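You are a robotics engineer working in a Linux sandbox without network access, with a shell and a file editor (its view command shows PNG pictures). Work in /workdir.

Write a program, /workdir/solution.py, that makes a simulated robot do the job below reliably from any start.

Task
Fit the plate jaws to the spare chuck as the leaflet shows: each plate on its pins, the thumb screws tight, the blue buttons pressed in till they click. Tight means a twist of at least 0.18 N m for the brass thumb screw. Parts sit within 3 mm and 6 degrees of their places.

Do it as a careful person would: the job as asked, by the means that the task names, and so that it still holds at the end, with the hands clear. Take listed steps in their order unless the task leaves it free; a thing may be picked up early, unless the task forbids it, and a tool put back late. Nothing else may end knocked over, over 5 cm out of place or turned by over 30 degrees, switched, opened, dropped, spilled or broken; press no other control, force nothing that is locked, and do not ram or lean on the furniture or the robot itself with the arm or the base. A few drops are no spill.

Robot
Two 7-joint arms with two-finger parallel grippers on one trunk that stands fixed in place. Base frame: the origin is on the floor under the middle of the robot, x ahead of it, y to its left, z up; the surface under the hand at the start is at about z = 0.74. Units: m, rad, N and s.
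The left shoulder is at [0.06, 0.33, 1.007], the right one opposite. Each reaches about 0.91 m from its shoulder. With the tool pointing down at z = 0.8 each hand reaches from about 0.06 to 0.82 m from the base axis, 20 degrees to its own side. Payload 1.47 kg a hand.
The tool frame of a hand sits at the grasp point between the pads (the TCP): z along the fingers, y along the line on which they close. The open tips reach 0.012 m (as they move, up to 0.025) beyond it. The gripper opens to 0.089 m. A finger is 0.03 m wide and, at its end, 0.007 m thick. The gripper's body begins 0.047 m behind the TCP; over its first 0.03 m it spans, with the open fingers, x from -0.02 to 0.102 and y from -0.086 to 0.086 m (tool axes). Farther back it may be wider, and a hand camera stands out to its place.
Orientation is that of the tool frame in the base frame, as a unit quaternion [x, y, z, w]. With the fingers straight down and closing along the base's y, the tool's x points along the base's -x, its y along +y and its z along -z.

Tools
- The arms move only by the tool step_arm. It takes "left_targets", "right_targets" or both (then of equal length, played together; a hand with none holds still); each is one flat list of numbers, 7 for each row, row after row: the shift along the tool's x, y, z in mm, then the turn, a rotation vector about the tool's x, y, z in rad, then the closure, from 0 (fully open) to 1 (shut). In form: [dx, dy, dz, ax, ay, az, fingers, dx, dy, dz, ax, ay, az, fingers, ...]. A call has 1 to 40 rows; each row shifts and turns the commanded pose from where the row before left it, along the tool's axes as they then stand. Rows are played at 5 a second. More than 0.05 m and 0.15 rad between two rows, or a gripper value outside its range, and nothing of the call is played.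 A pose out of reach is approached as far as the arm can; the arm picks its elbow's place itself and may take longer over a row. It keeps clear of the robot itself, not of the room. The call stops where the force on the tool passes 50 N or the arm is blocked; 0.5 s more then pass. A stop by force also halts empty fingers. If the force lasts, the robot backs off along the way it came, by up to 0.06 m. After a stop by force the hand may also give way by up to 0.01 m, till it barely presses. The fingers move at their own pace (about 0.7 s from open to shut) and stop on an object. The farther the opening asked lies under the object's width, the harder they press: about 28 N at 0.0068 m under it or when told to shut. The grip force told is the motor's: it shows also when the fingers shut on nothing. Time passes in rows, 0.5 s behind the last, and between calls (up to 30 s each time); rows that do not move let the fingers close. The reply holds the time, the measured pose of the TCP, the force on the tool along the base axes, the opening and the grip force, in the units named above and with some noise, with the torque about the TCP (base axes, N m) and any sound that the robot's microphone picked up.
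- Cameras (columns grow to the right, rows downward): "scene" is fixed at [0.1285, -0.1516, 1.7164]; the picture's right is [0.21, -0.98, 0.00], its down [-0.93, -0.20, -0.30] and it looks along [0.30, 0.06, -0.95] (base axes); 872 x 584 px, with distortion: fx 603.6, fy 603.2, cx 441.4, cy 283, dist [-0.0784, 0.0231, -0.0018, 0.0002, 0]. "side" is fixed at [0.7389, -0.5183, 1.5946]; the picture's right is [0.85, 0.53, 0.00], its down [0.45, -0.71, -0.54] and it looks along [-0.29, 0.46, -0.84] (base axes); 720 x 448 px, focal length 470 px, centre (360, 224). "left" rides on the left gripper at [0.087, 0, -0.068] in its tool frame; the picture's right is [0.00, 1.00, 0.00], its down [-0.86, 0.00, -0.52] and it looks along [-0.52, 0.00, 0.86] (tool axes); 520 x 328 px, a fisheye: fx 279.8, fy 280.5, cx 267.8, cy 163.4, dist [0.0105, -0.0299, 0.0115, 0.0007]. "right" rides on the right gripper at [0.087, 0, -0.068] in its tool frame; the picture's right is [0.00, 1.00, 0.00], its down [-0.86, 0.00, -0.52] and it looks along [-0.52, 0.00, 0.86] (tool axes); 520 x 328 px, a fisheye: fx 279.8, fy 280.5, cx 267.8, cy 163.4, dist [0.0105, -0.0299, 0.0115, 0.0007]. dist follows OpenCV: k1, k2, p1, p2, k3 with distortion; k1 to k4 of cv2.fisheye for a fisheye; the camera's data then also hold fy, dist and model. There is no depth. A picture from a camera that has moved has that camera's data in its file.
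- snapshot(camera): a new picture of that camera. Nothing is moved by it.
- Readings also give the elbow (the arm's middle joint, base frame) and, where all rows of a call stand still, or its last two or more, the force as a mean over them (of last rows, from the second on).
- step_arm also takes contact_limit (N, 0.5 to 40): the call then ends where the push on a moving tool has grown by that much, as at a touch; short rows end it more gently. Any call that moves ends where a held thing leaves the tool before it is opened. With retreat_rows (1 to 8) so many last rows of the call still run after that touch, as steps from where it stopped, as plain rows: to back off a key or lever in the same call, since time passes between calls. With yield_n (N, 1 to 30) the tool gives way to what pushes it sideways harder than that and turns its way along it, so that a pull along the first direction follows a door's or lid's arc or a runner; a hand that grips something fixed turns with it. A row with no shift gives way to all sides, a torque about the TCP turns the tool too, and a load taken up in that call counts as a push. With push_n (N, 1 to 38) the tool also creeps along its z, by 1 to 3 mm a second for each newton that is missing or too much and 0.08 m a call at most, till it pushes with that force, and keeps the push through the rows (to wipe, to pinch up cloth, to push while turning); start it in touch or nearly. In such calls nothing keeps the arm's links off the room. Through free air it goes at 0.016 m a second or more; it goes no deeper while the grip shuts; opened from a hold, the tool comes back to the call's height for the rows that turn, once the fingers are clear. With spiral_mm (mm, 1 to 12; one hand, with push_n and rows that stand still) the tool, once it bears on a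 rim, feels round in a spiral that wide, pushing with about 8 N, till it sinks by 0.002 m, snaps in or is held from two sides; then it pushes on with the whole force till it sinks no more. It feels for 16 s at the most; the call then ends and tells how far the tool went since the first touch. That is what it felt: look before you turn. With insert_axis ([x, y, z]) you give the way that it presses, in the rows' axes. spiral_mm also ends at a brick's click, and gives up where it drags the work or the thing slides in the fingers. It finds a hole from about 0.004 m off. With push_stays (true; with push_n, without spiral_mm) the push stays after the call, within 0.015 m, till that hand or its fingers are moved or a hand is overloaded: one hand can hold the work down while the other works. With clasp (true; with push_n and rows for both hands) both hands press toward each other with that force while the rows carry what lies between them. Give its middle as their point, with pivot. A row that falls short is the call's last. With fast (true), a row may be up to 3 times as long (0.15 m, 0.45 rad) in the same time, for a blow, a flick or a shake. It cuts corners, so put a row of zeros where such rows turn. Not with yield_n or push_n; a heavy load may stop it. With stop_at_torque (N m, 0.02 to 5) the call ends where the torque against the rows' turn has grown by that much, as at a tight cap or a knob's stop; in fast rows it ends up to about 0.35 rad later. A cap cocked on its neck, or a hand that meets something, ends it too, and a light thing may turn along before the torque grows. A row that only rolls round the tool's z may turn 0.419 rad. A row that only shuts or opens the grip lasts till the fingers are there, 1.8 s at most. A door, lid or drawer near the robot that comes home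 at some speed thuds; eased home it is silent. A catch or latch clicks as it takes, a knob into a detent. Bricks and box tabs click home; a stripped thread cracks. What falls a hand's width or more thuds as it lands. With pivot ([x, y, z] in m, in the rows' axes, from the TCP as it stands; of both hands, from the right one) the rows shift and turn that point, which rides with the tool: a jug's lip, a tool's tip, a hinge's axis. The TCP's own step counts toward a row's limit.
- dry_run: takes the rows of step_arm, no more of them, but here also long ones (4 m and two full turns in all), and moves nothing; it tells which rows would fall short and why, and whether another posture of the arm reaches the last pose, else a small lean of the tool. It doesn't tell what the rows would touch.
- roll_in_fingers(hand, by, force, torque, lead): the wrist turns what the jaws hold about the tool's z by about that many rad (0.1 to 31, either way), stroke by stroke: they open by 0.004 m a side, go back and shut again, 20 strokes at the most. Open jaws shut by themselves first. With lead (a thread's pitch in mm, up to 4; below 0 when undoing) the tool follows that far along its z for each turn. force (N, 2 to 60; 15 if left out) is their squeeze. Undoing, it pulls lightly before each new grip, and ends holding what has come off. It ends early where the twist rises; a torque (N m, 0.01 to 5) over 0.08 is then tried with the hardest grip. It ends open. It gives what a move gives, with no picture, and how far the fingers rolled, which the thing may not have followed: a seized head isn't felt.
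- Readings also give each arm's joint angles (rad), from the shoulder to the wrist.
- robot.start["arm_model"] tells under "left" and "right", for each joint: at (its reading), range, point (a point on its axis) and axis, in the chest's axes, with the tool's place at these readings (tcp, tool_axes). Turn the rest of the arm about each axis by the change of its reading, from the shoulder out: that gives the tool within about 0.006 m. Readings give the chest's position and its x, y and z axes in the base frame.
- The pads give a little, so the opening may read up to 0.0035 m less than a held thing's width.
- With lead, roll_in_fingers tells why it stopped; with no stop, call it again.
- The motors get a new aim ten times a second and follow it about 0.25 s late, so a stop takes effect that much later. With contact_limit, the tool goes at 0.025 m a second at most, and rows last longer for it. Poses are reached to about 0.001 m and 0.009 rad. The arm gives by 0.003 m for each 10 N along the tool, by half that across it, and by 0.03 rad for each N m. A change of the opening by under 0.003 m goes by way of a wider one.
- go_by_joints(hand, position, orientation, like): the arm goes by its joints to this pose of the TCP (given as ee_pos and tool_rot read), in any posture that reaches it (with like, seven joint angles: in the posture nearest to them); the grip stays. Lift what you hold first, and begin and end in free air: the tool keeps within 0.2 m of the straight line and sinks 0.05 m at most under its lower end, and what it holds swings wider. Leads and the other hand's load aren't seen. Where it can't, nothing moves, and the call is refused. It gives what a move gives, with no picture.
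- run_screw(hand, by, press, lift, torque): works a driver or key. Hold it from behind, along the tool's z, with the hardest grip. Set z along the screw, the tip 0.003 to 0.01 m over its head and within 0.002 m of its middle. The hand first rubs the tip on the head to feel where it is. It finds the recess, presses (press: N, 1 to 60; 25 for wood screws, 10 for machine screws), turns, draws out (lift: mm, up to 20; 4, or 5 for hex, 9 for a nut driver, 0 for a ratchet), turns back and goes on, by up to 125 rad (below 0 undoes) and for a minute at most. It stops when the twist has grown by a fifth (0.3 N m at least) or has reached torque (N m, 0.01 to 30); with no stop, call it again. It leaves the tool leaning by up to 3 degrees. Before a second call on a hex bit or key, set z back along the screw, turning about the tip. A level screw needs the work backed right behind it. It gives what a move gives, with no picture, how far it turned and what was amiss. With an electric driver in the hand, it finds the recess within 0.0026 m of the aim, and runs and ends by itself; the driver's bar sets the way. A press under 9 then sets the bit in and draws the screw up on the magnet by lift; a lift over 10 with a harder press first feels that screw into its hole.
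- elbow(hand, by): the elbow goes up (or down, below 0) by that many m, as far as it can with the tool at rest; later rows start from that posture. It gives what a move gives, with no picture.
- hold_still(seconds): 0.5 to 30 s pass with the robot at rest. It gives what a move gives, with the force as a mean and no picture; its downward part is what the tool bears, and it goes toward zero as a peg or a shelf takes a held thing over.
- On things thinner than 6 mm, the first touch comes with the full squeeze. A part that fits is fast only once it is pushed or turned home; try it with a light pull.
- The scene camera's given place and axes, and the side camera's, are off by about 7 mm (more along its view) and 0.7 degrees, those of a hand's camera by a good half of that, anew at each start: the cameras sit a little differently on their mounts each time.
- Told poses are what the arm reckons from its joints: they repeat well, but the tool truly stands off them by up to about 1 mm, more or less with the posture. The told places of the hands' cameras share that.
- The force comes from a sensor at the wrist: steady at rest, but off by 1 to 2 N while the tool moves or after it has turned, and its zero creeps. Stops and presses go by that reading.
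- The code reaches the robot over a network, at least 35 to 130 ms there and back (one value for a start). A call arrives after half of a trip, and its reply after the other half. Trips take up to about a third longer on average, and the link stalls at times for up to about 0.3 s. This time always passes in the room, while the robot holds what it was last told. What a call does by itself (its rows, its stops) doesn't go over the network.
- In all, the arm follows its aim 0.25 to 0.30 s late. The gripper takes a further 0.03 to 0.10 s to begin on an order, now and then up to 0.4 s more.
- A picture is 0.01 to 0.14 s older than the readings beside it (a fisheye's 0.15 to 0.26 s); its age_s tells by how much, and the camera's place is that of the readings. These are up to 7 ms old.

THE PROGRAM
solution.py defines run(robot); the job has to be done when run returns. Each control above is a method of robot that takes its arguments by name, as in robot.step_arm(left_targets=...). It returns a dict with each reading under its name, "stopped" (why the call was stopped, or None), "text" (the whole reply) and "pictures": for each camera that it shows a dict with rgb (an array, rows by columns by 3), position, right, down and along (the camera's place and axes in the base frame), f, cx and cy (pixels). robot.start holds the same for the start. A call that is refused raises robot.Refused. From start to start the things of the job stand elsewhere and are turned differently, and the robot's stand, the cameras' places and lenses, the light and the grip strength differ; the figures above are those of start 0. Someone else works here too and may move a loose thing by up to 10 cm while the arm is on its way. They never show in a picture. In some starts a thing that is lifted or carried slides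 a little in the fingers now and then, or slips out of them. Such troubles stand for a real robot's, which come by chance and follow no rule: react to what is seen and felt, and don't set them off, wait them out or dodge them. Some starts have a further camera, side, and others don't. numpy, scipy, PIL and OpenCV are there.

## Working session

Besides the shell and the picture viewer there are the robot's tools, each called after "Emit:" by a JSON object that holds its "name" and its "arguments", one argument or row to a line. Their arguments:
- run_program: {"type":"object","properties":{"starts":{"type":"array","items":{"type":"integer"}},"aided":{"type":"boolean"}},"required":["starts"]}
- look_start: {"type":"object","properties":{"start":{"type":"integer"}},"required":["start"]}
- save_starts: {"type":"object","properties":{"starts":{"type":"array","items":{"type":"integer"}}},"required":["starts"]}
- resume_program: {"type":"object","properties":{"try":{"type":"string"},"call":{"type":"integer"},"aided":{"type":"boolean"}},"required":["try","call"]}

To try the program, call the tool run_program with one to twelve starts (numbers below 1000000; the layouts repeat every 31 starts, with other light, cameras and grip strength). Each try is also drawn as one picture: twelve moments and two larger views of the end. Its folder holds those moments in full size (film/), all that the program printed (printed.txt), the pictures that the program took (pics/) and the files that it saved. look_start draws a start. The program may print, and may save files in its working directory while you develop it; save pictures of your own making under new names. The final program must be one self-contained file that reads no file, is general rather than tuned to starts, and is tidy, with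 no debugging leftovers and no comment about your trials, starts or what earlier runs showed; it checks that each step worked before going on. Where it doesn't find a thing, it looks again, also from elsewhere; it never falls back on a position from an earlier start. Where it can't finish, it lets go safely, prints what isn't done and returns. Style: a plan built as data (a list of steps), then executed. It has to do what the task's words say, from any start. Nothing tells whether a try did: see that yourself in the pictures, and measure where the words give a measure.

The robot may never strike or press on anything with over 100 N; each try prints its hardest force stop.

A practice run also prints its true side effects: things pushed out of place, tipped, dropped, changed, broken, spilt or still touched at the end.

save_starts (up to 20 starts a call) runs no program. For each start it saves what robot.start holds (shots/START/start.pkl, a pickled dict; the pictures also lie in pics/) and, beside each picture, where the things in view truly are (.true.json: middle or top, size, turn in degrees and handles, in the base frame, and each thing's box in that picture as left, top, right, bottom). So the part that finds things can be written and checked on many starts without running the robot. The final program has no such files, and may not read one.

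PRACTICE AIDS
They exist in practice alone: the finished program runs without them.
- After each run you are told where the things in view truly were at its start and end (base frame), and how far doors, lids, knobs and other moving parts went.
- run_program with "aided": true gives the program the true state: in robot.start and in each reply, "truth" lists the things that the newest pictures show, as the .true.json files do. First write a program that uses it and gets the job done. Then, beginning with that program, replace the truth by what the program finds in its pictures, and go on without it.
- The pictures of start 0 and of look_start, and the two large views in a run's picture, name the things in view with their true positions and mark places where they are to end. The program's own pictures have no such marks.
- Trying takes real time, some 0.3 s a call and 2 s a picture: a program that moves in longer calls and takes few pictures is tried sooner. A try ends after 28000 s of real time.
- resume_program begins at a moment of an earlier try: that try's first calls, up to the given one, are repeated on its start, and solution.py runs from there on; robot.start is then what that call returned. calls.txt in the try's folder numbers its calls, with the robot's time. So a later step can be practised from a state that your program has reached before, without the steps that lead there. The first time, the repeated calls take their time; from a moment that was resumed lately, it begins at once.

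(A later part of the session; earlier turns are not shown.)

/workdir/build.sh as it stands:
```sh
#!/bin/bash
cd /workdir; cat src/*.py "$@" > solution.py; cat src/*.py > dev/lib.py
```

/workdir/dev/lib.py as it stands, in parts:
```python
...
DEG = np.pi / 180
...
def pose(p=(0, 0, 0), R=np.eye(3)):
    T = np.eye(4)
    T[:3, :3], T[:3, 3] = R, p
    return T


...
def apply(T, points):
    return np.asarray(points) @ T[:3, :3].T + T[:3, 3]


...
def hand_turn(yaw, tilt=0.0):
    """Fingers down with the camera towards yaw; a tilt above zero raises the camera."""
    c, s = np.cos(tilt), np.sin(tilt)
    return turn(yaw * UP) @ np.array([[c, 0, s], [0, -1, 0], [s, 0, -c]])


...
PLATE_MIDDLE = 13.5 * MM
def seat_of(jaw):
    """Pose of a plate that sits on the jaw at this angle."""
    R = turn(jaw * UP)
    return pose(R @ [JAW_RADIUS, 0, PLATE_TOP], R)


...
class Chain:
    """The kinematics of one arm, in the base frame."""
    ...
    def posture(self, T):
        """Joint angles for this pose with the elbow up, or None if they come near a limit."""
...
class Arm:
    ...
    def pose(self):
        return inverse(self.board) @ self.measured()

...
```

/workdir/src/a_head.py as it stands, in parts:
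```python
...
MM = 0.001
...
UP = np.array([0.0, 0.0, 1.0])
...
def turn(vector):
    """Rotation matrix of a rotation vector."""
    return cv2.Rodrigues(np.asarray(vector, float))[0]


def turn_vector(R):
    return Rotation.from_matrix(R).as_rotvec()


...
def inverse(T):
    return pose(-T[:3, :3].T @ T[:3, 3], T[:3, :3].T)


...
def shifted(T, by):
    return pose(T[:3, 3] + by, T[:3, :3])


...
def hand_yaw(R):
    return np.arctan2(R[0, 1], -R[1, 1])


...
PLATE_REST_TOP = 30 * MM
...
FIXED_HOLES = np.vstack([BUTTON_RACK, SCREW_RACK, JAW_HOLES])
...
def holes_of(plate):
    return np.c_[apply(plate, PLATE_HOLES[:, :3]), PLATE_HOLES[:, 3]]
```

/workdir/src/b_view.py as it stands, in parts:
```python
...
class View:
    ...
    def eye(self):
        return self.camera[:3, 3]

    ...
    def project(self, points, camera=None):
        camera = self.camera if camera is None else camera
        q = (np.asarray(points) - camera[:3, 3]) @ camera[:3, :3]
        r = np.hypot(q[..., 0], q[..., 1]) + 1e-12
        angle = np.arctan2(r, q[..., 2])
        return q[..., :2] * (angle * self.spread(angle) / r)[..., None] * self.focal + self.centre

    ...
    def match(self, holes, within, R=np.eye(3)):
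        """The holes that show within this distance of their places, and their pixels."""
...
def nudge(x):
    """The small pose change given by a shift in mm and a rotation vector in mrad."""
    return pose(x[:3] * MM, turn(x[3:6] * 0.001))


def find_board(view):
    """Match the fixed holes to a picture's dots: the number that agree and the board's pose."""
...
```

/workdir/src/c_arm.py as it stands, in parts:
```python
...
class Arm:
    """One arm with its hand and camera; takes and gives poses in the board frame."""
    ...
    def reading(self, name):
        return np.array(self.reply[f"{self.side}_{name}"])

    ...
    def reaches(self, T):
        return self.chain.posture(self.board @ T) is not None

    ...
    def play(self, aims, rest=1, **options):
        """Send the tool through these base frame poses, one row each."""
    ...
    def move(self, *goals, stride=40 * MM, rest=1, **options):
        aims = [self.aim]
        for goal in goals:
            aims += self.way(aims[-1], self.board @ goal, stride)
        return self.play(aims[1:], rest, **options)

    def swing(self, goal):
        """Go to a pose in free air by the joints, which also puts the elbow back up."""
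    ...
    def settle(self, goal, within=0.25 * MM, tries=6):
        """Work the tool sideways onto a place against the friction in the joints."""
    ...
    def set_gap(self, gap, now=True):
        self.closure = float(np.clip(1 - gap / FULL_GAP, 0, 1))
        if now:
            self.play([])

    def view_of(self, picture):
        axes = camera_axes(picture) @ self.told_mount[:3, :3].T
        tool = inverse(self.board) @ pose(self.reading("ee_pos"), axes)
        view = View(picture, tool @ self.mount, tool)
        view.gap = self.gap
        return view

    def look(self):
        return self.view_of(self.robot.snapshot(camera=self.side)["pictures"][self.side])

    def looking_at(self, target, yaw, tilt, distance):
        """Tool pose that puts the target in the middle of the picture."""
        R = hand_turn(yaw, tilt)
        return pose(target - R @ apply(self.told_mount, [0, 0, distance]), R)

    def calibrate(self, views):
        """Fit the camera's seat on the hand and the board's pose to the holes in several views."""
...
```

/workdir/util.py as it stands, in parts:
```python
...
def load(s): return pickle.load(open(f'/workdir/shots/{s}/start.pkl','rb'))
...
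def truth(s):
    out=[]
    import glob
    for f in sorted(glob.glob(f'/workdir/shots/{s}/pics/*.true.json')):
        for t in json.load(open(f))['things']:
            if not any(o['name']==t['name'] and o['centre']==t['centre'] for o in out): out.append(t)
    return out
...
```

```bash
cd /workdir && cat src/b_view.py && cat src/c_arm.py && cat util.py
```

```text
# ---------------------------------------------------------------- pictures

class View:
    """A picture of a hand's fisheye camera, with the poses of the camera and of the tool."""

    def __init__(self, picture, camera, tool):
        self.rgb = np.asarray(picture["rgb"])
        self.gray = self.rgb.astype(np.float32).mean(axis=2)
        self.focal = np.array([picture["f"], picture["fy"]])
        self.centre = np.array([picture["cx"], picture["cy"]])
        self.dist = np.asarray(picture["dist"], float)
        self.camera, self.tool = camera, tool
        self.gap = None
        self.cache = {}

    @property
    def eye(self):
        return self.camera[:3, 3]

    def spread(self, angle):
        t, k = np.minimum(angle * angle, 2.5), self.dist
        return 1 + t * (k[0] + t * (k[1] + t * (k[2] + t * k[3])))

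    def project(self, points, camera=None):
        camera = self.camera if camera is None else camera
        q = (np.asarray(points) - camera[:3, 3]) @ camera[:3, :3]
        r = np.hypot(q[..., 0], q[..., 1]) + 1e-12
        angle = np.arctan2(r, q[..., 2])
        return q[..., :2] * (angle * self.spread(angle) / r)[..., None] * self.focal + self.centre

    def ray(self, pixels):
        xy = (np.asarray(pixels, float) - self.centre) / self.focal
        r = np.hypot(xy[..., 0], xy[..., 1]) + 1e-12
        angle = r
        for _ in range(6):
            angle = r / self.spread(angle)
        q = np.concatenate([xy * (np.sin(angle) / r)[..., None], np.cos(angle)[..., None]], axis=-1)
        return q @ self.camera[:3, :3].T

    def hit(self, pixels, height):
        """Where the pixels' rays meet the level plane at this height."""
        ray = self.ray(pixels)
        return self.eye + ray * ((height - self.eye[2]) / np.minimum(ray[..., 2], -1e-3))[..., None]

    def inside(self, pixels, border=3):
        rows, columns = self.gray.shape
        return np.all((pixels > border) & (pixels < [columns - 1 - border, rows - 1 - border]), axis=-1)

    def shift(self, by):
        self.camera, self.tool = shifted(self.camera, by), shifted(self.tool, by)

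    def dots(self):
        """Pixels of small dark round spots."""
        if "dots" not in self.cache:
            gray = cv2.GaussianBlur(self.gray, (0, 0), 0.6)
            ground = cv2.morphologyEx(gray, cv2.MORPH_CLOSE, cv2.getStructuringElement(cv2.MORPH_ELLIPSE, (23, 23)))
            depth = (ground - gray) / (ground + 8)
            found = []
            for level in (0.5, 0.3):
                _, _, stats, centres = cv2.connectedComponentsWithStats((depth > level).astype(np.uint8))
                for (_, _, w, h, area), centre in zip(stats[1:], centres[1:]):
                    if (4 <= area <= 400 and max(w, h) <= 2.6 * min(w, h) and area >= 0.55 * w * h
                            and all(np.hypot(*(centre - other)) > 3 for other in found)):
                        found.append(centre)
            self.cache["dots"] = np.array(found).reshape(-1, 2)
        return self.cache["dots"]

    def rim(self, centre, radius, R=np.eye(3), reach=1.6 * MM):
        """Pixel of the middle of a hole's rim near this place, or None if no clean rim shows."""
        angles = np.linspace(0, 2 * np.pi, 24, endpoint=False)
        ring = np.c_[np.cos(angles), np.sin(angles)]
        terms = np.c_[ring, np.ones(len(ring))]
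        radii = radius + np.linspace(-reach, reach, 33)
        for _ in range(3):
            pixels = self.project(centre + (ring @ R[:, :2].T)[:, None] * radii[:, None])
            if not self.inside(pixels, 1).all():
                return None
            gray = sample(self.gray, pixels)
            slope = cv2.GaussianBlur(np.gradient(gray, axis=1), (0, 0), 1.5, sigmaY=0.01)
            near = np.abs(np.arange(len(radii)) - slope.argmax(axis=1)[:, None]) < 9
            weight = np.clip(slope - 0.5 * slope.max(axis=1, keepdims=True), 0, None) * near
            edge = (weight * radii).sum(axis=1) / (weight.sum(axis=1) + 1e-9)
            trust = np.ones(len(ring))
            for _ in range(4):
                circle = np.linalg.lstsq(terms * trust[:, None], edge * trust, rcond=None)[0]
                miss = terms @ circle - edge
                trust = 1 / np.sqrt(1 + (miss / (0.15 * MM)) ** 2)
            centre = centre + R[:, :2] @ circle[:2]
        pixel_size = np.linalg.norm(centre - self.eye) / self.focal[0]
        clean = (np.quantile(np.abs(miss), 0.7) < 0.12 * MM + 0.2 * pixel_size
                 and abs(circle[2] - radius) < 0.4 * MM + 0.3 * pixel_size
                 and np.median(gray[:, 2] / (gray[:, -1] + 1)) < 0.85)
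        return self.project(centre) if clean else None

    def match(self, holes, within, R=np.eye(3)):
        """The holes that show within this distance of their places, and their pixels."""
        kept, pixels = [], []
        for index, hole in enumerate(holes):
            centre, sight = hole[:3], hole[:3] - self.eye
            if -np.dot(unit(sight), R[:, 2]) < 0.45 or not self.inside(self.project(centre)):
                continue
            starts = [centre]
            if len(self.dots()):
                rays = self.ray(self.dots())
                places = self.eye + rays * (sight @ R[:, 2] / np.minimum(rays @ R[:, 2], -1e-3))[:, None]
                nearest = places[np.linalg.norm(places - centre, axis=1).argmin()]
                if np.linalg.norm(nearest - centre) < within:
                    starts.insert(0, nearest)
            for start in starts:
                pixel = self.rim(start, hole[3], R)
                if pixel is not None and np.linalg.norm(np.cross(self.ray(pixel), sight)) < within:
                    kept.append(index)
                    pixels.append(pixel)
                    break
        return np.array(kept, int), np.array(pixels).reshape(-1, 2)


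def sample(image, pixels):
    return map_coordinates(image, [pixels[..., 1], pixels[..., 0]], order=1, mode="nearest")


def nudge(x):
    """The small pose change given by a shift in mm and a rotation vector in mrad."""
    return pose(x[:3] * MM, turn(x[3:6] * 0.001))


def find_board(view):
    """Match the fixed holes to a picture's dots: the number that agree and the board's pose."""
    best = (0, None)
    if len(view.dots()) < 6:
        return best
    levels, level = np.unique(FIXED_HOLES[:, 2], return_inverse=True)
    seen = np.array([view.hit(view.dots(), z)[:, :2] for z in levels])[level]
    for yaw in sorted(np.arange(-40, 41, 2) * DEG, key=abs):
        votes = seen - (FIXED_HOLES[:, :3] @ turn(yaw * UP).T)[:, None, :2]
        tries = votes[:len(BUTTON_RACK) + len(SCREW_RACK)].reshape(-1, 2)
        tries = tries[np.abs(tries).max(axis=1) < 1.0]
        misses = np.linalg.norm(votes - tries[:, None, None], axis=3).min(axis=2)
        scores = np.clip(1.3 - misses / (8 * MM), 0, 1).sum(axis=1)
        if len(tries) and scores.max() > best[0] + 0.05:
            best = (scores.max(), pose([*tries[scores.argmax()], 0], turn(yaw * UP)))
    return best


# ---------------------------------------------------------------- the arms

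FULL_GAP = 88.8 * MM


def tip_reach(gap):
    """How far the finger tips reach beyond the TCP at this opening."""
    return np.sqrt((55 * MM) ** 2 - (gap / 2 - 8.9 * MM) ** 2) - 30.4 * MM


class Chain:
    """The kinematics of one arm, in the base frame."""

    def __init__(self, start, side):
        model, chest = start["arm_model"][side], np.array(start["chest position"])
        self.at, self.limits = np.array(model["at"]), np.array(model["range"])
        self.points, self.axes = np.array(model["point"]) + chest, unit(np.array(model["axis"]))
        self.tool = pose(model["tcp"] + chest, Rotation.from_matrix(np.transpose(model["tool_axes"])).as_matrix())
        self.sense = self.axes[0, 2]

    def forward(self, q):
        T, points, axes = np.eye(4), [], []
        for point, axis, angle in zip(self.points, self.axes, q - self.at):
            points.append(apply(T, point))
            axes.append(T[:3, :3] @ axis)
            R = turn(axis * angle)
            T = T @ pose(point - R @ point, R)
        return T @ self.tool, np.array(points), np.array(axes)

    def bearing(self, p):
        return np.arctan2(p[1] - self.points[0, 1], p[0] - self.points[0, 0])

    def posture(self, T):
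        """Joint angles for this pose with the elbow up, or None if they come near a limit."""
        bearing = self.bearing(T[:3, 3])
        q = np.array([self.sense * bearing, 0.2, 0, 1.9, 0, 1.1, self.sense * wrap(bearing - hand_yaw(T[:3, :3]))])
        free = [0, 1, 3, 4, 5, 6]
        for _ in range(40):
            now, points, axes = self.forward(q)
            miss = np.r_[T[:3, 3] - now[:3, 3], 0.3 * turn_vector(T[:3, :3] @ now[:3, :3].T)]
            if np.linalg.norm(miss) < 0.5 * MM:
                easy = 0.65 < q[3] < 2.95 and abs(q[4]) < 1.7 and 0.25 < q[5] < 2.6 and abs(q[6]) < 2.7
                return q if easy and abs(q[1]) < 1.8 else None
            J = np.vstack([np.cross(axes, now[:3, 3] - points).T, 0.3 * axes.T])[:, free]
            step = np.linalg.solve(J.T @ J + 1e-4 * np.eye(6), J.T @ miss)
            q[free] += step * min(1, 0.4 / np.abs(step).max())
        return None


class Arm:
    """One arm with its hand and camera; takes and gives poses in the board frame."""

    def __init__(self, robot, side):
        self.robot, self.side = robot, side
        self.chain = Chain(robot.start, side)
        self.board = pose([0, 0, TABLE_HEIGHT])
        self.closure = 0.0
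        self.reply = robot.start
        self.aim = self.measured()
        picture = robot.start["pictures"][side]
        self.told_mount = inverse(self.chain.tool) @ pose(picture["position"], camera_axes(picture))
        self.mount = self.told_mount

    def reading(self, name):
        return np.array(self.reply[f"{self.side}_{name}"])

    def measured(self):
        return pose(self.reading("ee_pos"), Rotation.from_quat(self.reading("tool_rot")).as_matrix())

    @property
    def pose(self):
        return inverse(self.board) @ self.measured()

    @property
    def gap(self):
        return float(self.reading("finger_gap"))

    @property
    def force(self):
        return self.board[:3, :3].T @ self.reading("ft_force")

    def heard(self, sound):
        return sound in str(self.reply.get("heard", ""))

    def reaches(self, T):
        return self.chain.posture(self.board @ T) is not None

    def take(self, reply, as_aimed=False):
        """Note a reply; the aim is kept only while the tool follows it."""
        self.reply = reply
        off = inverse(self.aim) @ self.measured()
        if (not as_aimed or reply["stopped"] or np.linalg.norm(off[:3, 3]) > 2.5 * MM
                or np.linalg.norm(turn_vector(off[:3, :3])) > 1 * DEG):
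            self.aim = self.measured()
        return reply

    def play(self, aims, rest=1, **options):
        """Send the tool through these base frame poses, one row each."""
        aims = list(aims) + [aims[-1] if len(aims) else self.aim] * rest
        for first in range(0, len(aims), 40):
            rows = []
            for aim in aims[first:first + 40]:
                step = inverse(self.aim) @ aim
                rows += [*step[:3, 3] / MM, *turn_vector(step[:3, :3]), self.closure]
                self.aim = aim
            reply = self.robot.step_arm(**{f"{self.side}_targets": [float(x) for x in rows]}, **options)
            if self.take(reply, as_aimed="push_n" not in options)["stopped"]:
                break
        return self.reply

    def way(self, start, goal, stride):
        """Poses along a straight line; the hand turns the way round that its last joint allows."""
        ends = []
        for T in (start, goal):
            bearing, yaw = self.chain.bearing(T[:3, 3]), hand_yaw(T[:3, :3])
            ends.append((bearing - wrap(bearing - yaw), turn(-yaw * UP) @ T[:3, :3]))
        (yaw0, lean0), (yaw1, lean1) = ends
        lean, shift = turn_vector(lean0.T @ lean1), goal[:3, 3] - start[:3, 3]
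        count = max(np.linalg.norm(shift) / stride, np.hypot(yaw1 - yaw0, np.linalg.norm(lean)) / 0.13, 1)
        return [pose(start[:3, 3] + s * shift, turn((yaw0 + s * (yaw1 - yaw0)) * UP) @ lean0 @ turn(s * lean))
                for s in np.linspace(0, 1, int(np.ceil(count)) + 1)[1:]]

    def move(self, *goals, stride=40 * MM, rest=1, **options):
        aims = [self.aim]
        for goal in goals:
            aims += self.way(aims[-1], self.board @ goal, stride)
        return self.play(aims[1:], rest, **options)

    def swing(self, goal):
        """Go to a pose in free air by the joints, which also puts the elbow back up."""
        T = self.board @ goal
        q = self.chain.posture(T)
        if q is None:
            raise Trouble(f"the {self.side} arm cannot reach a pose")
        self.take(self.robot.go_by_joints(hand=self.side, position=T[:3, 3].tolist(), like=q.tolist(),
                                          orientation=Rotation.from_matrix(T[:3, :3]).as_quat().tolist()))

    def settle(self, goal, within=0.25 * MM, tries=6):
        """Work the tool sideways onto a place against the friction in the joints."""
        for _ in range(tries):
            miss = (self.board @ goal)[:3, 3] - self.measured()[:3, 3]
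            if np.linalg.norm(miss[:2]) < within and abs(miss[2]) < 1 * MM:
                break
            if self.play([shifted(self.aim, 0.6 * miss * [1, 1, abs(miss[2]) > 0.7 * MM])], rest=0)["stopped"]:
                break

    def set_gap(self, gap, now=True):
        self.closure = float(np.clip(1 - gap / FULL_GAP, 0, 1))
        if now:
            self.play([])

    def view_of(self, picture):
        axes = camera_axes(picture) @ self.told_mount[:3, :3].T
        tool = inverse(self.board) @ pose(self.reading("ee_pos"), axes)
        view = View(picture, tool @ self.mount, tool)
        view.gap = self.gap
        return view

    def look(self):
        return self.view_of(self.robot.snapshot(camera=self.side)["pictures"][self.side])

    def looking_at(self, target, yaw, tilt, distance):
        """Tool pose that puts the target in the middle of the picture."""
        R = hand_turn(yaw, tilt)
        return pose(target - R @ apply(self.told_mount, [0, 0, distance]), R)

    def calibrate(self, views):
        """Fit the camera's seat on the hand and the board's pose to the holes in several views."""
        for view in views:
            score, found = find_board(view)
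            if score >= 5 and np.linalg.norm(found[:3, 3]) < 0.04:
                view.camera = inverse(found) @ view.camera
        for within in (6 * MM, 3 * MM, 1.5 * MM):
            matches = [view.match(FIXED_HOLES, within) for view in views]
            if sum(len(kept) >= 3 for kept, _ in matches) < 4:
                raise Trouble(f"the {self.side} camera shows too few holes")

            def tools(x):
                return [shifted(inverse(nudge(x[6:12])) @ view.tool, own * MM)
                        for view, own in zip(views, x[12:].reshape(-1, 3))]

            def misses(x):
                mount = self.mount @ nudge(x[:6])
                return np.concatenate([(view.project(FIXED_HOLES[kept, :3], tool @ mount) - pixels).ravel()
                                       for view, tool, (kept, pixels) in zip(views, tools(x), matches)]
                                      + [x[:6] * 0.01, x[9:11] * 0.2, x[12:] * 0.4])

            x = least_squares(misses, np.zeros(12 + 3 * len(views)), loss="soft_l1", f_scale=0.3).x
            self.mount, self.board = self.mount @ nudge(x[:6]), self.board @ nudge(x[6:12])
            for view, tool in zip(views, tools(x)):
                view.tool, view.camera = inverse(nudge(x[6:12])) @ view.tool, tool @ self.mount
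        for view in views:
            view.tool = view.camera @ inverse(self.mount)


def camera_axes(picture):
    return Rotation.from_matrix(np.transpose([picture["right"], picture["down"], picture["along"]])).as_matrix()


import pickle, numpy as np, cv2, json
from PIL import Image
def load(s): return pickle.load(open(f'/workdir/shots/{s}/start.pkl','rb'))
def up(im,k): return cv2.resize(im,None,fx=k,fy=k,interpolation=cv2.INTER_CUBIC)
def save(n,im): Image.fromarray(im).save('/workdir/v/'+n+'.png')
def truth(s):
    out=[]
    import glob
    for f in sorted(glob.glob(f'/workdir/shots/{s}/pics/*.true.json')):
        for t in json.load(open(f))['things']:
            if not any(o['name']==t['name'] and o['centre']==t['centre'] for o in out): out.append(t)
    return out
def grid(ims,n):
    ims=list(ims)
    while len(ims)%n: ims.append(ims[0]*0)
    return np.vstack([np.hstack(ims[i:i+n]) for i in range(0,len(ims),n)])
def rd(p): return np.array(Image.open(p).convert('RGB'))
def gridlines(im,x1,y1,res,step=0.02,org=(0,0)):
    im=im.copy(); H,W=im.shape[:2]; ov=im.copy()
    for x in np.arange(-1,1,step):
        r=int(round((x1-x-org[0])/res))
        if 0<=r<H: cv2.line(ov,(0,r),(W,r),(255,0,0),1); cv2.putText(im,'%d'%round(x*1000),(2,r-2),0,0.4,(255,255,0),1); cv2.putText(ov,'%d'%round(x*1000),(2,r-2),0,0.4,(255,255,0),1)
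        c=int(round((y1-x-org[1])/res))
        if 0<=c<W: cv2.line(ov,(c,0),(c,H),(255,0,0),1); cv2.putText(im,'%d'%round(x*1000),(c+2,10),0,0.4,(255,255,0),1);cv2.putText(ov,'%d'%round(x*1000),(c+2,10),0,0.4,(255,255,0),1)
    return cv2.addWeighted(im,0.65,ov,0.35,0)
```

View /workdir/start0/pics/000_scene.png

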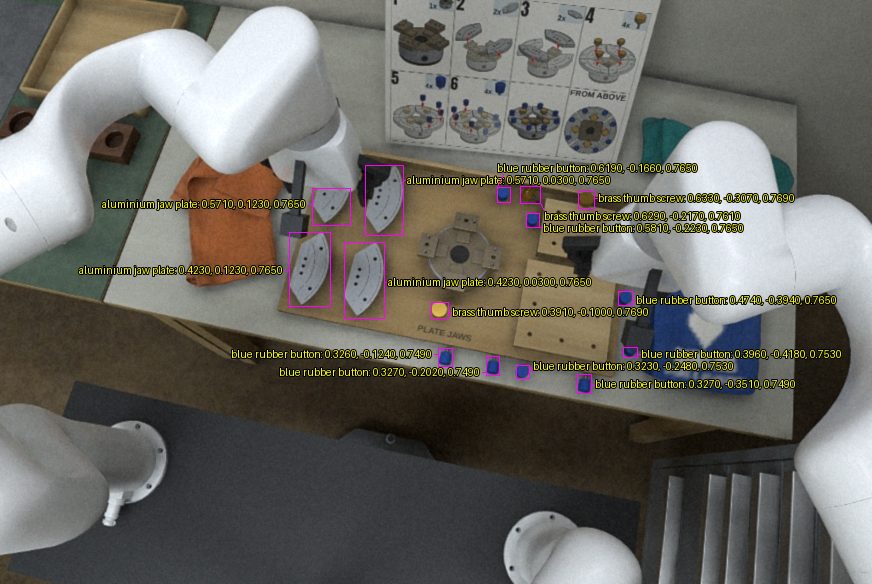

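```bash
cd /workdir && ls dev runs v | head -120 && cat dev/e5.py | head -150
```

```text
dev:
ba.py
base.py
cam.py
e1.py
e2.py
e3.py
e4.py
e5.py
fix0.npy
fix0L.npy
kin.py
lib.py
planeview.py

runs:
003_start0
004_start0
005_start0
006_start0
007_start0
008_start0

v:
a.png
b.png
c.png
m0.png
m12.png
m16.png
m20.png
m24.png
m28.png
m4.png
m8.png
def run(robot):
    print(list(robot.start))
    robot.start=robot.hold_still(seconds=0.5)
    a=A(robot); h='left'; a.grip[h]=1; a.show(h)
    r=a.raw(h,[0,0,0,0,0,0,1]*2,'spiral',push_n=10,spiral_mm=3); print({k:v for k,v in r.items() if not k.startswith(('left','right','chest','text','pictures'))}, r['left_tool_rot'])
    a.snap(h)
    a.raw(h,[0,0,0,0,0,0,1]*3,'push',push_n=15)
    a.snap(h)
    a.gr(h,0.25); a.raw(h,[0,0,-30,0,0,0,0.25],'up'); a.snap(h)
    a.dump()
```

```bash
cd /workdir && python3 -c "
from util import *
for s in [0,1,2]:
    for t in truth(s):
        print(s,{k:t[k] for k in t if k not in ('box',)})
    print()
" | cut -c1-260 | head -70
```

```text
0 {'name': 'aluminium jaw plate', 'centre': [0.423, 0.123, 0.765], 'size': [0.055, 0.131, 0.01], 'yaw': -90.0, 'tilt': 0, 'foot_top_z': [0.76, 0.77]}
0 {'name': 'aluminium jaw plate', 'centre': [0.571, 0.123, 0.765], 'size': [0.055, 0.131, 0.01], 'yaw': -90.0, 'tilt': 0, 'foot_top_z': [0.76, 0.77]}
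0 {'name': 'aluminium jaw plate', 'centre': [0.423, 0.03, 0.765], 'size': [0.055, 0.131, 0.01], 'yaw': -90.0, 'tilt': 0, 'foot_top_z': [0.76, 0.77]}
0 {'name': 'aluminium jaw plate', 'centre': [0.571, 0.03, 0.765], 'size': [0.055, 0.131, 0.01], 'yaw': -90.0, 'tilt': 0, 'foot_top_z': [0.76, 0.77]}
0 {'name': 'brass thumb screw', 'centre': [0.633, -0.307, 0.769], 'size': [0.026, 0.026, 0.034], 'yaw': 20.0, 'tilt': 3, 'foot_top_z': [0.751, 0.786]}
0 {'name': 'brass thumb screw', 'centre': [0.533, -0.419, 0.757], 'size': [0.026, 0.026, 0.034], 'yaw': -9.0, 'tilt': 180, 'foot_top_z': [0.74, 0.773]}
0 {'name': 'brass thumb screw', 'centre': [0.629, -0.217, 0.761], 'size': [0.026, 0.026, 0.034], 'yaw': 10.0, 'tilt': 65, 'foot_top_z': [0.738, 0.785]}
0 {'name': 'brass thumb screw', 'centre': [0.391, -0.1, 0.769], 'size': [0.026, 0.026, 0.034], 'yaw': 16.0, 'tilt': 0, 'foot_top_z': [0.752, 0.786]}
0 {'name': 'blue rubber button', 'centre': [0.396, -0.418, 0.753], 'size': [0.02, 0.02, 0.026], 'yaw': -109.0, 'tilt': 180, 'foot_top_z': [0.74, 0.766]}
0 {'name': 'blue rubber button', 'centre': [0.326, -0.124, 0.749], 'size': [0.02, 0.02, 0.026], 'yaw': -88.0, 'tilt': 86, 'foot_top_z': [0.734, 0.764]}
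0 {'name': 'blue rubber button', 'centre': [0.474, -0.394, 0.765], 'size': [0.02, 0.02, 0.026], 'yaw': 41.0, 'tilt': 0, 'foot_top_z': [0.752, 0.779]}
0 {'name': 'blue rubber button', 'centre': [0.327, -0.351, 0.749], 'size': [0.02, 0.02, 0.026], 'yaw': 83.0, 'tilt': 86, 'foot_top_z': [0.734, 0.765]}
0 {'name': 'blue rubber button', 'centre': [0.581, -0.223, 0.765], 'size': [0.02, 0.02, 0.026], 'yaw': 161.0, 'tilt': 0, 'foot_top_z': [0.752, 0.779]}
0 {'name': 'blue rubber button', 'centre': [0.619, -0.166, 0.765], 'size': [0.02, 0.02, 0.026], 'yaw': 134.0, 'tilt': 0, 'foot_top_z': [0.752, 0.779]}
0 {'name': 'blue rubber button', 'centre': [0.323, -0.248, 0.753], 'size': [0.02, 0.02, 0.026], 'yaw': -6.0, 'tilt': 0, 'foot_top_z': [0.74, 0.767]}
0 {'name': 'blue rubber button', 'centre': [0.327, -0.202, 0.749], 'size': [0.02, 0.02, 0.026], 'yaw': 87.0, 'tilt': 86, 'foot_top_z': [0.734, 0.764]}

1 {'name': 'aluminium jaw plate', 'centre': [0.373, 0.273, 0.765], 'size': [0.055, 0.131, 0.01], 'yaw': -90.0, 'tilt': 0, 'foot_top_z': [0.76, 0.77]}
1 {'name': 'aluminium jaw plate', 'centre': [0.521, 0.273, 0.765], 'size': [0.055, 0.131, 0.01], 'yaw': -90.0, 'tilt': 0, 'foot_top_z': [0.76, 0.77]}
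1 {'name': 'aluminium jaw plate', 'centre': [0.373, 0.18, 0.765], 'size': [0.055, 0.131, 0.01], 'yaw': -90.0, 'tilt': 0, 'foot_top_z': [0.76, 0.77]}
1 {'name': 'aluminium jaw plate', 'centre': [0.521, 0.18, 0.765], 'size': [0.055, 0.131, 0.01], 'yaw': -90.0, 'tilt': 0, 'foot_top_z': [0.76, 0.77]}
1 {'name': 'brass thumb screw', 'centre': [0.276, 0.067, 0.757], 'size': [0.026, 0.026, 0.034], 'yaw': 0.0, 'tilt': 0, 'foot_top_z': [0.74, 0.774]}
1 {'name': 'brass thumb screw', 'centre': [0.281, -0.063, 0.757], 'size': [0.026, 0.026, 0.034], 'yaw': -148.0, 'tilt': 0, 'foot_top_z': [0.74, 0.774]}
1 {'name': 'brass thumb screw', 'centre': [0.334, 0.045, 0.769], 'size': [0.026, 0.026, 0.034], 'yaw': 67.0, 'tilt': 0, 'foot_top_z': [0.752, 0.786]}
1 {'name': 'brass thumb screw', 'centre': [0.499, -0.236, 0.769], 'size': [0.026, 0.026, 0.034], 'yaw': -134.0, 'tilt': 0, 'foot_top_z': [0.752, 0.786]}
1 {'name': 'blue rubber button', 'centre': [0.574, 0.122, 0.765], 'size': [0.02, 0.02, 0.026], 'yaw': 15.0, 'tilt': 0, 'foot_top_z': [0.752, 0.779]}
1 {'name': 'blue rubber button', 'centre': [0.341, -0.021, 0.765], 'size': [0.02, 0.02, 0.026], 'yaw': 149.0, 'tilt': 0, 'foot_top_z': [0.752, 0.779]}
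1 {'name': 'blue rubber button', 'centre': [0.33, -0.256, 0.753], 'size': [0.02, 0.02, 0.026], 'yaw': -71.0, 'tilt': 0, 'foot_top_z': [0.74, 0.767]}
1 {'name': 'blue rubber button', 'centre': [0.513, -0.074, 0.765], 'size': [0.02, 0.02, 0.026], 'yaw': 120.0, 'tilt': 0, 'foot_top_z': [0.752, 0.779]}
1 {'name': 'blue rubber button', 'centre': [0.284, -0.155, 0.753], 'size': [0.02, 0.02, 0.026], 'yaw': -164.0, 'tilt': 0, 'foot_top_z': [0.74, 0.767]}
1 {'name': 'blue rubber button', 'centre': [0.555, -0.02, 0.765], 'size': [0.02, 0.02, 0.026], 'yaw': 100.0, 'tilt': 0, 'foot_top_z': [0.752, 0.779]}
1 {'name': 'blue rubber button', 'centre': [0.445, -0.26, 0.749], 'size': [0.02, 0.02, 0.026], 'yaw': 179.0, 'tilt': 86, 'foot_top_z': [0.734, 0.764]}
1 {'name': 'blue rubber button', 'centre': [0.576, -0.221, 0.765], 'size': [0.02, 0.02, 0.026], 'yaw': -130.0, 'tilt': 0, 'foot_top_z': [0.752, 0.779]}

2 {'name': 'aluminium jaw plate', 'centre': [0.323, 0.123, 0.765], 'size': [0.055, 0.131, 0.01], 'yaw': -90.0, 'tilt': 0, 'foot_top_z': [0.76, 0.77]}
2 {'name': 'aluminium jaw plate', 'centre': [0.471, 0.123, 0.765], 'size': [0.055, 0.131, 0.01], 'yaw': -90.0, 'tilt': 0, 'foot_top_z': [0.76, 0.77]}
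2 {'name': 'aluminium jaw plate', 'centre': [0.323, 0.03, 0.765], 'size': [0.055, 0.131, 0.01], 'yaw': -90.0, 'tilt': 0, 'foot_top_z': [0.76, 0.77]}
2 {'name': 'aluminium jaw plate', 'centre': [0.471, 0.03, 0.765], 'size': [0.055, 0.131, 0.01], 'yaw': -90.0, 'tilt': 0, 'foot_top_z': [0.76, 0.77]}
2 {'name': 'brass thumb screw', 'centre': [0.279, -0.067, 0.769], 'size': [0.026, 0.026, 0.034], 'yaw': -178.0, 'tilt': 0, 'foot_top_z': [0.752, 0.786]}
2 {'name': 'brass thumb screw', 'centre': [0.412, -0.283, 0.769], 'size': [0.026, 0.026, 0.034], 'yaw': 103.0, 'tilt': 37, 'foot_top_z': [0.746, 0.792]}
2 {'name': 'brass thumb screw', 'centre': [0.378, -0.219, 0.769], 'size': [0.026, 0.026, 0.034], 'yaw': 36.0, 'tilt': 0, 'foot_top_z': [0.752, 0.786]}
2 {'name': 'brass thumb screw', 'centre': [0.491, -0.067, 0.769], 'size': [0.026, 0.026, 0.034], 'yaw': 71.0, 'tilt': 0, 'foot_top_z': [0.752, 0.785]}
2 {'name': 'blue rubber button', 'centre': [0.432, -0.381, 0.765], 'size': [0.02, 0.02, 0.026], 'yaw': 94.0, 'tilt': 0, 'foot_top_z': [0.752, 0.779]}
2 {'name': 'blue rubber button', 'centre': [0.511, -0.15, 0.765], 'size': [0.02, 0.02, 0.026], 'yaw': 20.0, 'tilt': 0, 'foot_top_z': [0.752, 0.779]}
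2 {'name': 'blue rubber button', 'centre': [0.308, -0.387, 0.765], 'size': [0.02, 0.02, 0.026], 'yaw': -54.0, 'tilt': 0, 'foot_top_z': [0.752, 0.779]}
2 {'name': 'blue rubber button', 'centre': [0.223, -0.331, 0.749], 'size': [0.02, 0.02, 0.026], 'yaw': -56.0, 'tilt': 86, 'foot_top_z': [0.736, 0.762]}
2 {'name': 'blue rubber button', 'centre': [0.33, -0.207, 0.765], 'size': [0.02, 0.02, 0.026], 'yaw': -103.0, 'tilt': 0, 'foot_top_z': [0.752, 0.779]}
2 {'name': 'blue rubber button', 'centre': [0.248, -0.204, 0.765], 'size': [0.02, 0.02, 0.026], 'yaw': -135.0, 'tilt': 0, 'foot_top_z': [0.752, 0.779]}
2 {'name': 'blue rubber button', 'centre': [0.279, -0.15, 0.765], 'size': [0.02, 0.02, 0.026], 'yaw': -43.0, 'tilt': 0, 'foot_top_z': [0.752, 0.779]}
2 {'name': 'blue rubber button', 'centre': [0.392, -0.391, 0.765], 'size': [0.02, 0.02, 0.026], 'yaw': -58.0, 'tilt': 0, 'foot_top_z': [0.752, 0.779]}
```

```bash
cd /workdir && ./build.sh && cat > dev/t1.py <<'EOF'
import sys; sys.path[:0]=['dev','.']
from lib import *
from util import *
def chuck(s):
    P=np.array([t['centre'] for t in truth(s) if 'plate' in t['name']])
    return P.mean(0)[:2]-[0.0117,0.1912]
if __name__=='__main__':
  for s in range(31):
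    st=load(s); c=chuck(s); ch=Chain(st,'left'); cr=Chain(st,'right')
    out=[]
    for jaw in (90,-90,0,180):
        S=seat_of(jaw*DEG); p=apply(S,[PLATE_MIDDLE,0,0])+[*c,0.74+0.013]
        o=''
        for C in (ch,cr):
            for yaw in (jaw+90,jaw-90):
                q=C.posture(pose(p,hand_turn(yaw*DEG)))
                o+= '%4.1f'%q[3] if q is not None else '  - '
            o+='|'
        out.append(o)
    print(s,np.round(c,3),' '.join(out), np.round(st['chest position'],3), len(truth(s)))
EOF
python3 dev/t1.py
```

```text
0 [ 0.485 -0.115]  1.8 1.8| 2.1 2.1|  1.2 1.2| 2.3  - |  1.2 1.2| 1.9 1.9|  1.8 1.8| 2.4 2.4| [ 0.    -0.     1.007] 16
1 [0.435 0.035]  2.3 2.3| 1.8 1.8|  2.0 2.0| 2.2 2.2|  2.0 2.0| 1.8 1.8|  2.4 2.4| 2.2 2.2| [ 0.    -0.     1.007] 16
2 [ 0.385 -0.115]  2.1 2.1| 2.4 2.4|  1.6 1.6| 2.6  - |  1.7 1.7| 2.3 2.3|  2.0 2.0| 2.7 2.7| [ 0.    -0.     1.007] 16
3 [0.435 0.035]  2.3 2.3| 1.8 1.8|  2.0 2.0| 2.2 2.2|  2.0 2.0| 1.8 1.8|  2.4 2.4| 2.2 2.2| [0.    0.    1.007] 16
4 [0.435 0.035]  2.3 2.3| 1.8 1.8|  2.0 2.0| 2.2 2.2|  2.0 2.0| 1.8 1.8|  2.4 2.4| 2.2 2.2| [-0.     0.     1.007] 16
5 [ 0.485 -0.115]  1.8 1.8| 2.1 2.1|  1.2 1.2| 2.3  - |  1.2 1.2| 1.9 1.9|  1.8 1.8| 2.4 2.4| [-0.     0.     1.007] 16
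6 [ 0.385 -0.015]  2.4 2.4| 2.1 2.1|  2.0 2.0| 2.4 2.4|  2.0 2.0| 2.1 2.1|  2.4 2.4| 2.5 2.5| [-0.     0.     1.007] 16
7 [0.485 0.035]  2.2 2.2| 1.6 1.6|  1.8 1.8| 2.0 2.0|  1.8 1.8| 1.6 1.6|  2.2 2.2| 2.1 2.1| [0.    0.    1.007] 16
8 [ 0.385 -0.015]  2.4 2.4| 2.1 2.1|  2.0 2.0| 2.4 2.4|  2.0 2.0| 2.1 2.1|  2.4 2.4| 2.5 2.5| [ 0.    -0.     1.007] 16
9 [ 0.385 -0.015]  2.4 2.4| 2.1 2.1|  2.0 2.0| 2.4 2.4|  2.0 2.0| 2.1 2.1|  2.4 2.4| 2.5 2.5| [-0.     0.     1.007] 16
10 [0.535 0.035]  2.0 2.0| 1.4 1.4|  1.7 1.7| 1.8 1.8|  1.5 1.5| 1.3 1.3|  2.1 2.1| 1.9 1.9| [-0.     0.     1.007] 16
11 [ 0.385 -0.015]  2.4 2.4| 2.1 2.1|  2.0 2.0| 2.4 2.4|  2.0 2.0| 2.1 2.1|  2.4 2.4| 2.5 2.5| [-0.    -0.     1.007] 16
12 [0.385 0.035]  2.5 2.5| 1.9 1.9|  2.2 2.2| 2.3 2.3|  2.1 2.1| 1.9 1.9|  2.5 2.5| 2.3 2.3| [-0.     0.     1.007] 16
13 [ 0.385 -0.015]  2.4 2.4| 2.1 2.1|  2.0 2.0| 2.4 2.4|  2.0 2.0| 2.1 2.1|  2.4 2.4| 2.5 2.5| [0.    0.    1.007] 16
14 [ 0.585 -0.015]  1.7 1.7| 1.3 1.3|  1.2 1.2| 1.7  - |  1.1 1.1| 1.2 1.2|  1.8 1.8| 1.9 1.9| [0.    0.    1.007] 16
15 [0.385 0.035]  2.5 2.5| 1.9 1.9|  2.2 2.2| 2.3 2.3|  2.1 2.1| 1.9 1.9|  2.5 2.5| 2.3 2.3| [ 0.    -0.     1.007] 16
16 [ 0.485 -0.015]  2.1 2.1| 1.8 1.8|  1.7 1.7| 2.1 2.1|  1.6 1.6| 1.7 1.7|  2.1 2.1| 2.2 2.2| [0.    0.    1.007] 16
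17 [0.385 0.035]  2.5 2.5| 1.9 1.9|  2.2 2.2| 2.3 2.3|  2.1 2.1| 1.9 1.9|  2.5 2.5| 2.3 2.3| [-0.    -0.     1.007] 16
18 [0.435 0.035]  2.3 2.3| 1.8 1.8|  2.0 2.0| 2.2 2.2|  2.0 2.0| 1.8 1.8|  2.4 2.4| 2.2 2.2| [ 0.    -0.     1.007] 16
19 [ 0.485 -0.015]  2.1 2.1| 1.8 1.8|  1.7 1.7| 2.1 2.1|  1.6 1.6| 1.7 1.7|  2.1 2.1| 2.2 2.2| [ 0.    -0.     1.007] 16
20 [0.435 0.035]  2.3 2.3| 1.8 1.8|  2.0 2.0| 2.2 2.2|  2.0 2.0| 1.8 1.8|  2.4 2.4| 2.2 2.2| [-0.    -0.     1.007] 16
21 [0.435 0.035]  2.3 2.3| 1.8 1.8|  2.0 2.0| 2.2 2.2|  2.0 2.0| 1.8 1.8|  2.4 2.4| 2.2 2.2| [-0.    -0.     1.007] 16
22 [ 0.385 -0.115]  2.1 2.1| 2.4 2.4|  1.6 1.6| 2.6  - |  1.7 1.7| 2.3 2.3|  2.0 2.0| 2.7 2.7| [0.    0.    1.007] 16
23 [0.385 0.034]  2.5 2.5| 1.9 1.9|  2.1 2.1| 2.3 2.3|  2.1 2.1| 1.9 1.9|  2.5 2.5| 2.3 2.3| [ 0.    -0.     1.007] 16
24 [ 0.435 -0.015]  2.2 2.2| 1.9 1.9|  1.8 1.8| 2.3 2.3|  1.8 1.8| 1.9 1.9|  2.2 2.2| 2.3 2.3| [-0.     0.     1.007] 16
25 [ 0.485 -0.015]  2.1 2.1| 1.8 1.8|  1.7 1.7| 2.1 2.1|  1.6 1.6| 1.7 1.7|  2.1 2.1| 2.2 2.2| [-0.     0.     1.007] 16
26 [0.535 0.035]  2.0 2.0| 1.4 1.4|  1.7 1.7| 1.8 1.8|  1.5 1.5| 1.3 1.3|  2.1 2.1| 1.9 1.9| [ 0.    -0.     1.007] 16
27 [0.535 0.035]  2.0 2.0| 1.4 1.4|  1.7 1.7| 1.8 1.8|  1.5 1.5| 1.3 1.3|  2.1 2.1| 1.9 1.9| [ 0.    -0.     1.007] 16
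28 [0.485 0.035]  2.2 2.2| 1.6 1.6|  1.8 1.8| 2.0 2.0|  1.8 1.8| 1.6 1.6|  2.2 2.2| 2.1 2.1| [-0.     0.     1.007] 16
29 [ 0.485 -0.116]  1.8 1.8| 2.1 2.1|  1.2 1.2| 2.3  - |  1.2 1.2| 1.9 1.9|  1.8 1.8| 2.4 2.4| [-0.    -0.     1.007] 16
30 [0.435 0.035]  2.3 2.3| 1.8 1.8|  2.0 2.0| 2.2 2.2|  2.0 2.0| 1.8 1.8|  2.4 2.4| 2.2 2.2| [-0.    -0.     1.007] 16
```

```bash
cd /workdir && cat > dev/rec.py <<'EOF'
import pickle, time, traceback
np.set_printoptions(precision=2, suppress=True, linewidth=200)
class Rec:
    def __init__(s, robot):
        s.r=robot; s.start=robot.start; s.Refused=robot.Refused; s.log=[('start',{},robot.start)]; s.t0=time.time(); s.extra={}
    def __getattr__(s, name):
        def f(**k):
            r=getattr(s.r,name)(**k); s.log.append((name,k,r))
            if r.get('stopped') or r.get('heard'): print('   [%d] %s stopped=%s heard=%s'%(len(s.log)-1,name,r.get('stopped'),r.get('heard')))
            return r
        return f
    def dump(s):
        pickle.dump((s.log,s.extra),open('log.pkl','wb'))
        print('calls',len(s.log),'real',round(time.time()-s.t0))
def recorded(fn):
    def run(robot):
        r=Rec(robot)
        try: fn(r)
        except Exception: print(traceback.format_exc())
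        finally: r.dump()
    return run
def show(a,tag=''):
    T=a.pose
    print('[%d] %-10s p'%(len(a.robot.log)-1,tag),T[:3,3]*1e3,'yaw %.2f'%(hand_yaw(T[:3,:3])/DEG),'lean',T[:2,2]/DEG,'F',a.force,'T',a.reading('ft_torque'),'gap %.1f'%(a.gap*1e3),'t',a.reply.get('t'))
EOF
cat > dev/e6.py <<'EOF'
def fit_plate(view, guess, within=4*MM, tilt_trust=0.02):
    for within in (within, 1.5*MM):
        kept, pixels = view.match(holes_of(guess), within, guess[:3,:3])
        if len(kept) < 3: return None, 0
        def misses(x):
            return np.r_[(view.project(holes_of(guess@nudge(x))[kept,:3])-pixels).ravel(), x[3:5]*tilt_trust]
        r = least_squares(misses, np.zeros(6), loss='soft_l1', f_scale=0.3)
        guess = guess@nudge(r.x)
    return guess, (len(kept), np.sqrt(np.mean(r.fun[:2*len(kept)]**2)))

def register(view, holes, within=3*MM):
    """shift of the camera that makes the known holes fit"""
    total=np.eye(4)
    for within in (within,1.5*MM):
        kept,pixels=view.match(holes,within)
        if len(kept)<2: return None
        def moved(x):
            c=view.tool[:3,3]; R=turn(x[3:]*0.001)
            return pose(c-R@c+x[:3]*MM,R)
        def misses(x):
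            return np.r_[(view.project(holes[kept,:3],moved(x)@view.camera)-pixels).ravel(), x[:3]*0.1, x[3:]*0.05]
        r=least_squares(misses,np.zeros(6),loss='soft_l1',f_scale=0.3)
        D=moved(r.x); view.camera=D@view.camera; view.tool=D@view.tool; total=D@total
    return kept, np.sqrt(np.mean(r.fun[:2*len(kept)]**2)), total

@recorded
def run(robot):
    L,Rr=Arm(robot,'left'),Arm(robot,'right')
    v=Rr.view_of(robot.start['pictures']['right']); sc,B=find_board(v); print(sc,B[:3,3])
    L.board=Rr.board=Rr.board@B
    base=lambda p,yaw: inverse(L.board)@pose(p,hand_turn(yaw))
    L.swing(base([0.35,0.40,1.0],-90*DEG))
    views=[]
    for tx,ty,yaw,tilt,d in [(0,-150,90,25,260),(0,-150,0,10,230),(0,-130,-90,0,260),(-40,-170,-90,25,200),(20,-150,60,0,220)]:
        T=Rr.looking_at(np.array([tx,ty,25])*MM,yaw*DEG,tilt*DEG,d*MM); print(T[:3,3],Rr.reaches(T))
        Rr.move(T); show(Rr); views.append(Rr.look())
    t=time.process_time(); Rr.calibrate(views); print('cal',time.process_time()-t, Rr.board[:3,3]*1e3, turn_vector(Rr.board[:3,:3])/DEG, (inverse(Rr.told_mount)@Rr.mount)[:3,3]*1e3)
    Rr.move(base([0.35,-0.42,1.0],90*DEG))
    L.board=Rr.board
    views=[]
    for tx,ty,yaw,tilt,d in [(0,-60,-90,25,260),(0,-70,-40,10,260),(0,-70,20,0,260),(0,-80,90,0,260),(0,-60,90,0,210)]:
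        T=L.looking_at(np.array([tx,ty,45])*MM,yaw*DEG,tilt*DEG,d*MM); print(T[:3,3],L.reaches(T))
        if not L.reaches(T): continue
        L.move(T); show(L); views.append(L.look())
    t=time.process_time(); L.calibrate(views); print('cal',time.process_time()-t, L.board[:3,3]*1e3, turn_vector(L.board[:3,:3])/DEG, (inverse(L.told_mount)@L.mount)[:3,3]*1e3)
    robot.extra.update(Lb=L.board,Lm=L.mount,Rb=Rr.board,Rm=Rr.mount)
    # plate
    P=pose([-62.2*MM,157.8*MM,PLATE_REST_TOP],turn(-90*DEG*UP))
    def grip_pose(P,side,up=0):
        yaw=np.arctan2(P[1,0],P[0,0])+side*90*DEG
        return pose(apply(P,[PLATE_MIDDLE,0,0.0134+up]),hand_turn(yaw))
    L.set_gap(73*MM,False)
    L.move(grip_pose(P,1,0.06)); v=L.look(); P,q=fit_plate(v,P); print('plate',P[:3,3]*1e3,turn_vector(P[:3,:3])/DEG,q)
    L.move(grip_pose(P,1),stride=0.025); show(L); 
    L.set_gap(0); L.play([],rest=3); show(L,'shut')
    L.move(grip_pose(P,1,0.015),grip_pose(P,1,0.09),stride=0.02); show(L,'lifted')
    v=L.look(); H,q=fit_plate(v,v.tool@inverse(grip_pose(P,1))@P); H=inverse(v.tool)@H; print('held',H[:3,3]*1e3,turn_vector(H[:3,:3])/DEG,q)
    S=seat_of(90*DEG)
    L.move(shifted(S,[0,0,0.03])@inverse(H)); show(L)
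    goal=shifted(S,[0,0,0.0095])@inverse(H)
    L.move(goal); show(L)
    for i in range(3):
        v=L.look(); r=register(v,FIXED_HOLES); print('reg',r[0],r[1],(v.tool[:3,3]-L.pose[:3,3])*1e3)
        Pn,q=fit_plate(v,v.tool@H); print('plate',Pn[:3,3]*1e3,turn_vector(Pn[:3,:3])/DEG,q)
        H=inverse(v.tool)@Pn
        D=shifted(S,[0,0,0.0095])@inverse(Pn)
        goal=D@L.pose
        L.move(goal); L.settle(goal); show(L,'aligned'); print(' miss',(goal[:3,3]-L.pose[:3,3])*1e3)
    v=L.look(); r=register(v,FIXED_HOLES); Pn,q=fit_plate(v,v.tool@H); print('plate',Pn[:3,3]*1e3,turn_vector(Pn[:3,:3])/DEG,q)
    L.play([shifted(L.aim,[0,0,-0.002*k]) for k in range(1,7)],contact_limit=12); show(L,'down')
    v=L.look(); r=register(v,FIXED_HOLES); Pn,q=fit_plate(v,v.tool@H); print('plate',Pn[:3,3]*1e3,turn_vector(Pn[:3,:3])/DEG,q)
EOF
./build.sh dev/rec.py dev/e6.py
```

```text
(no output)
```

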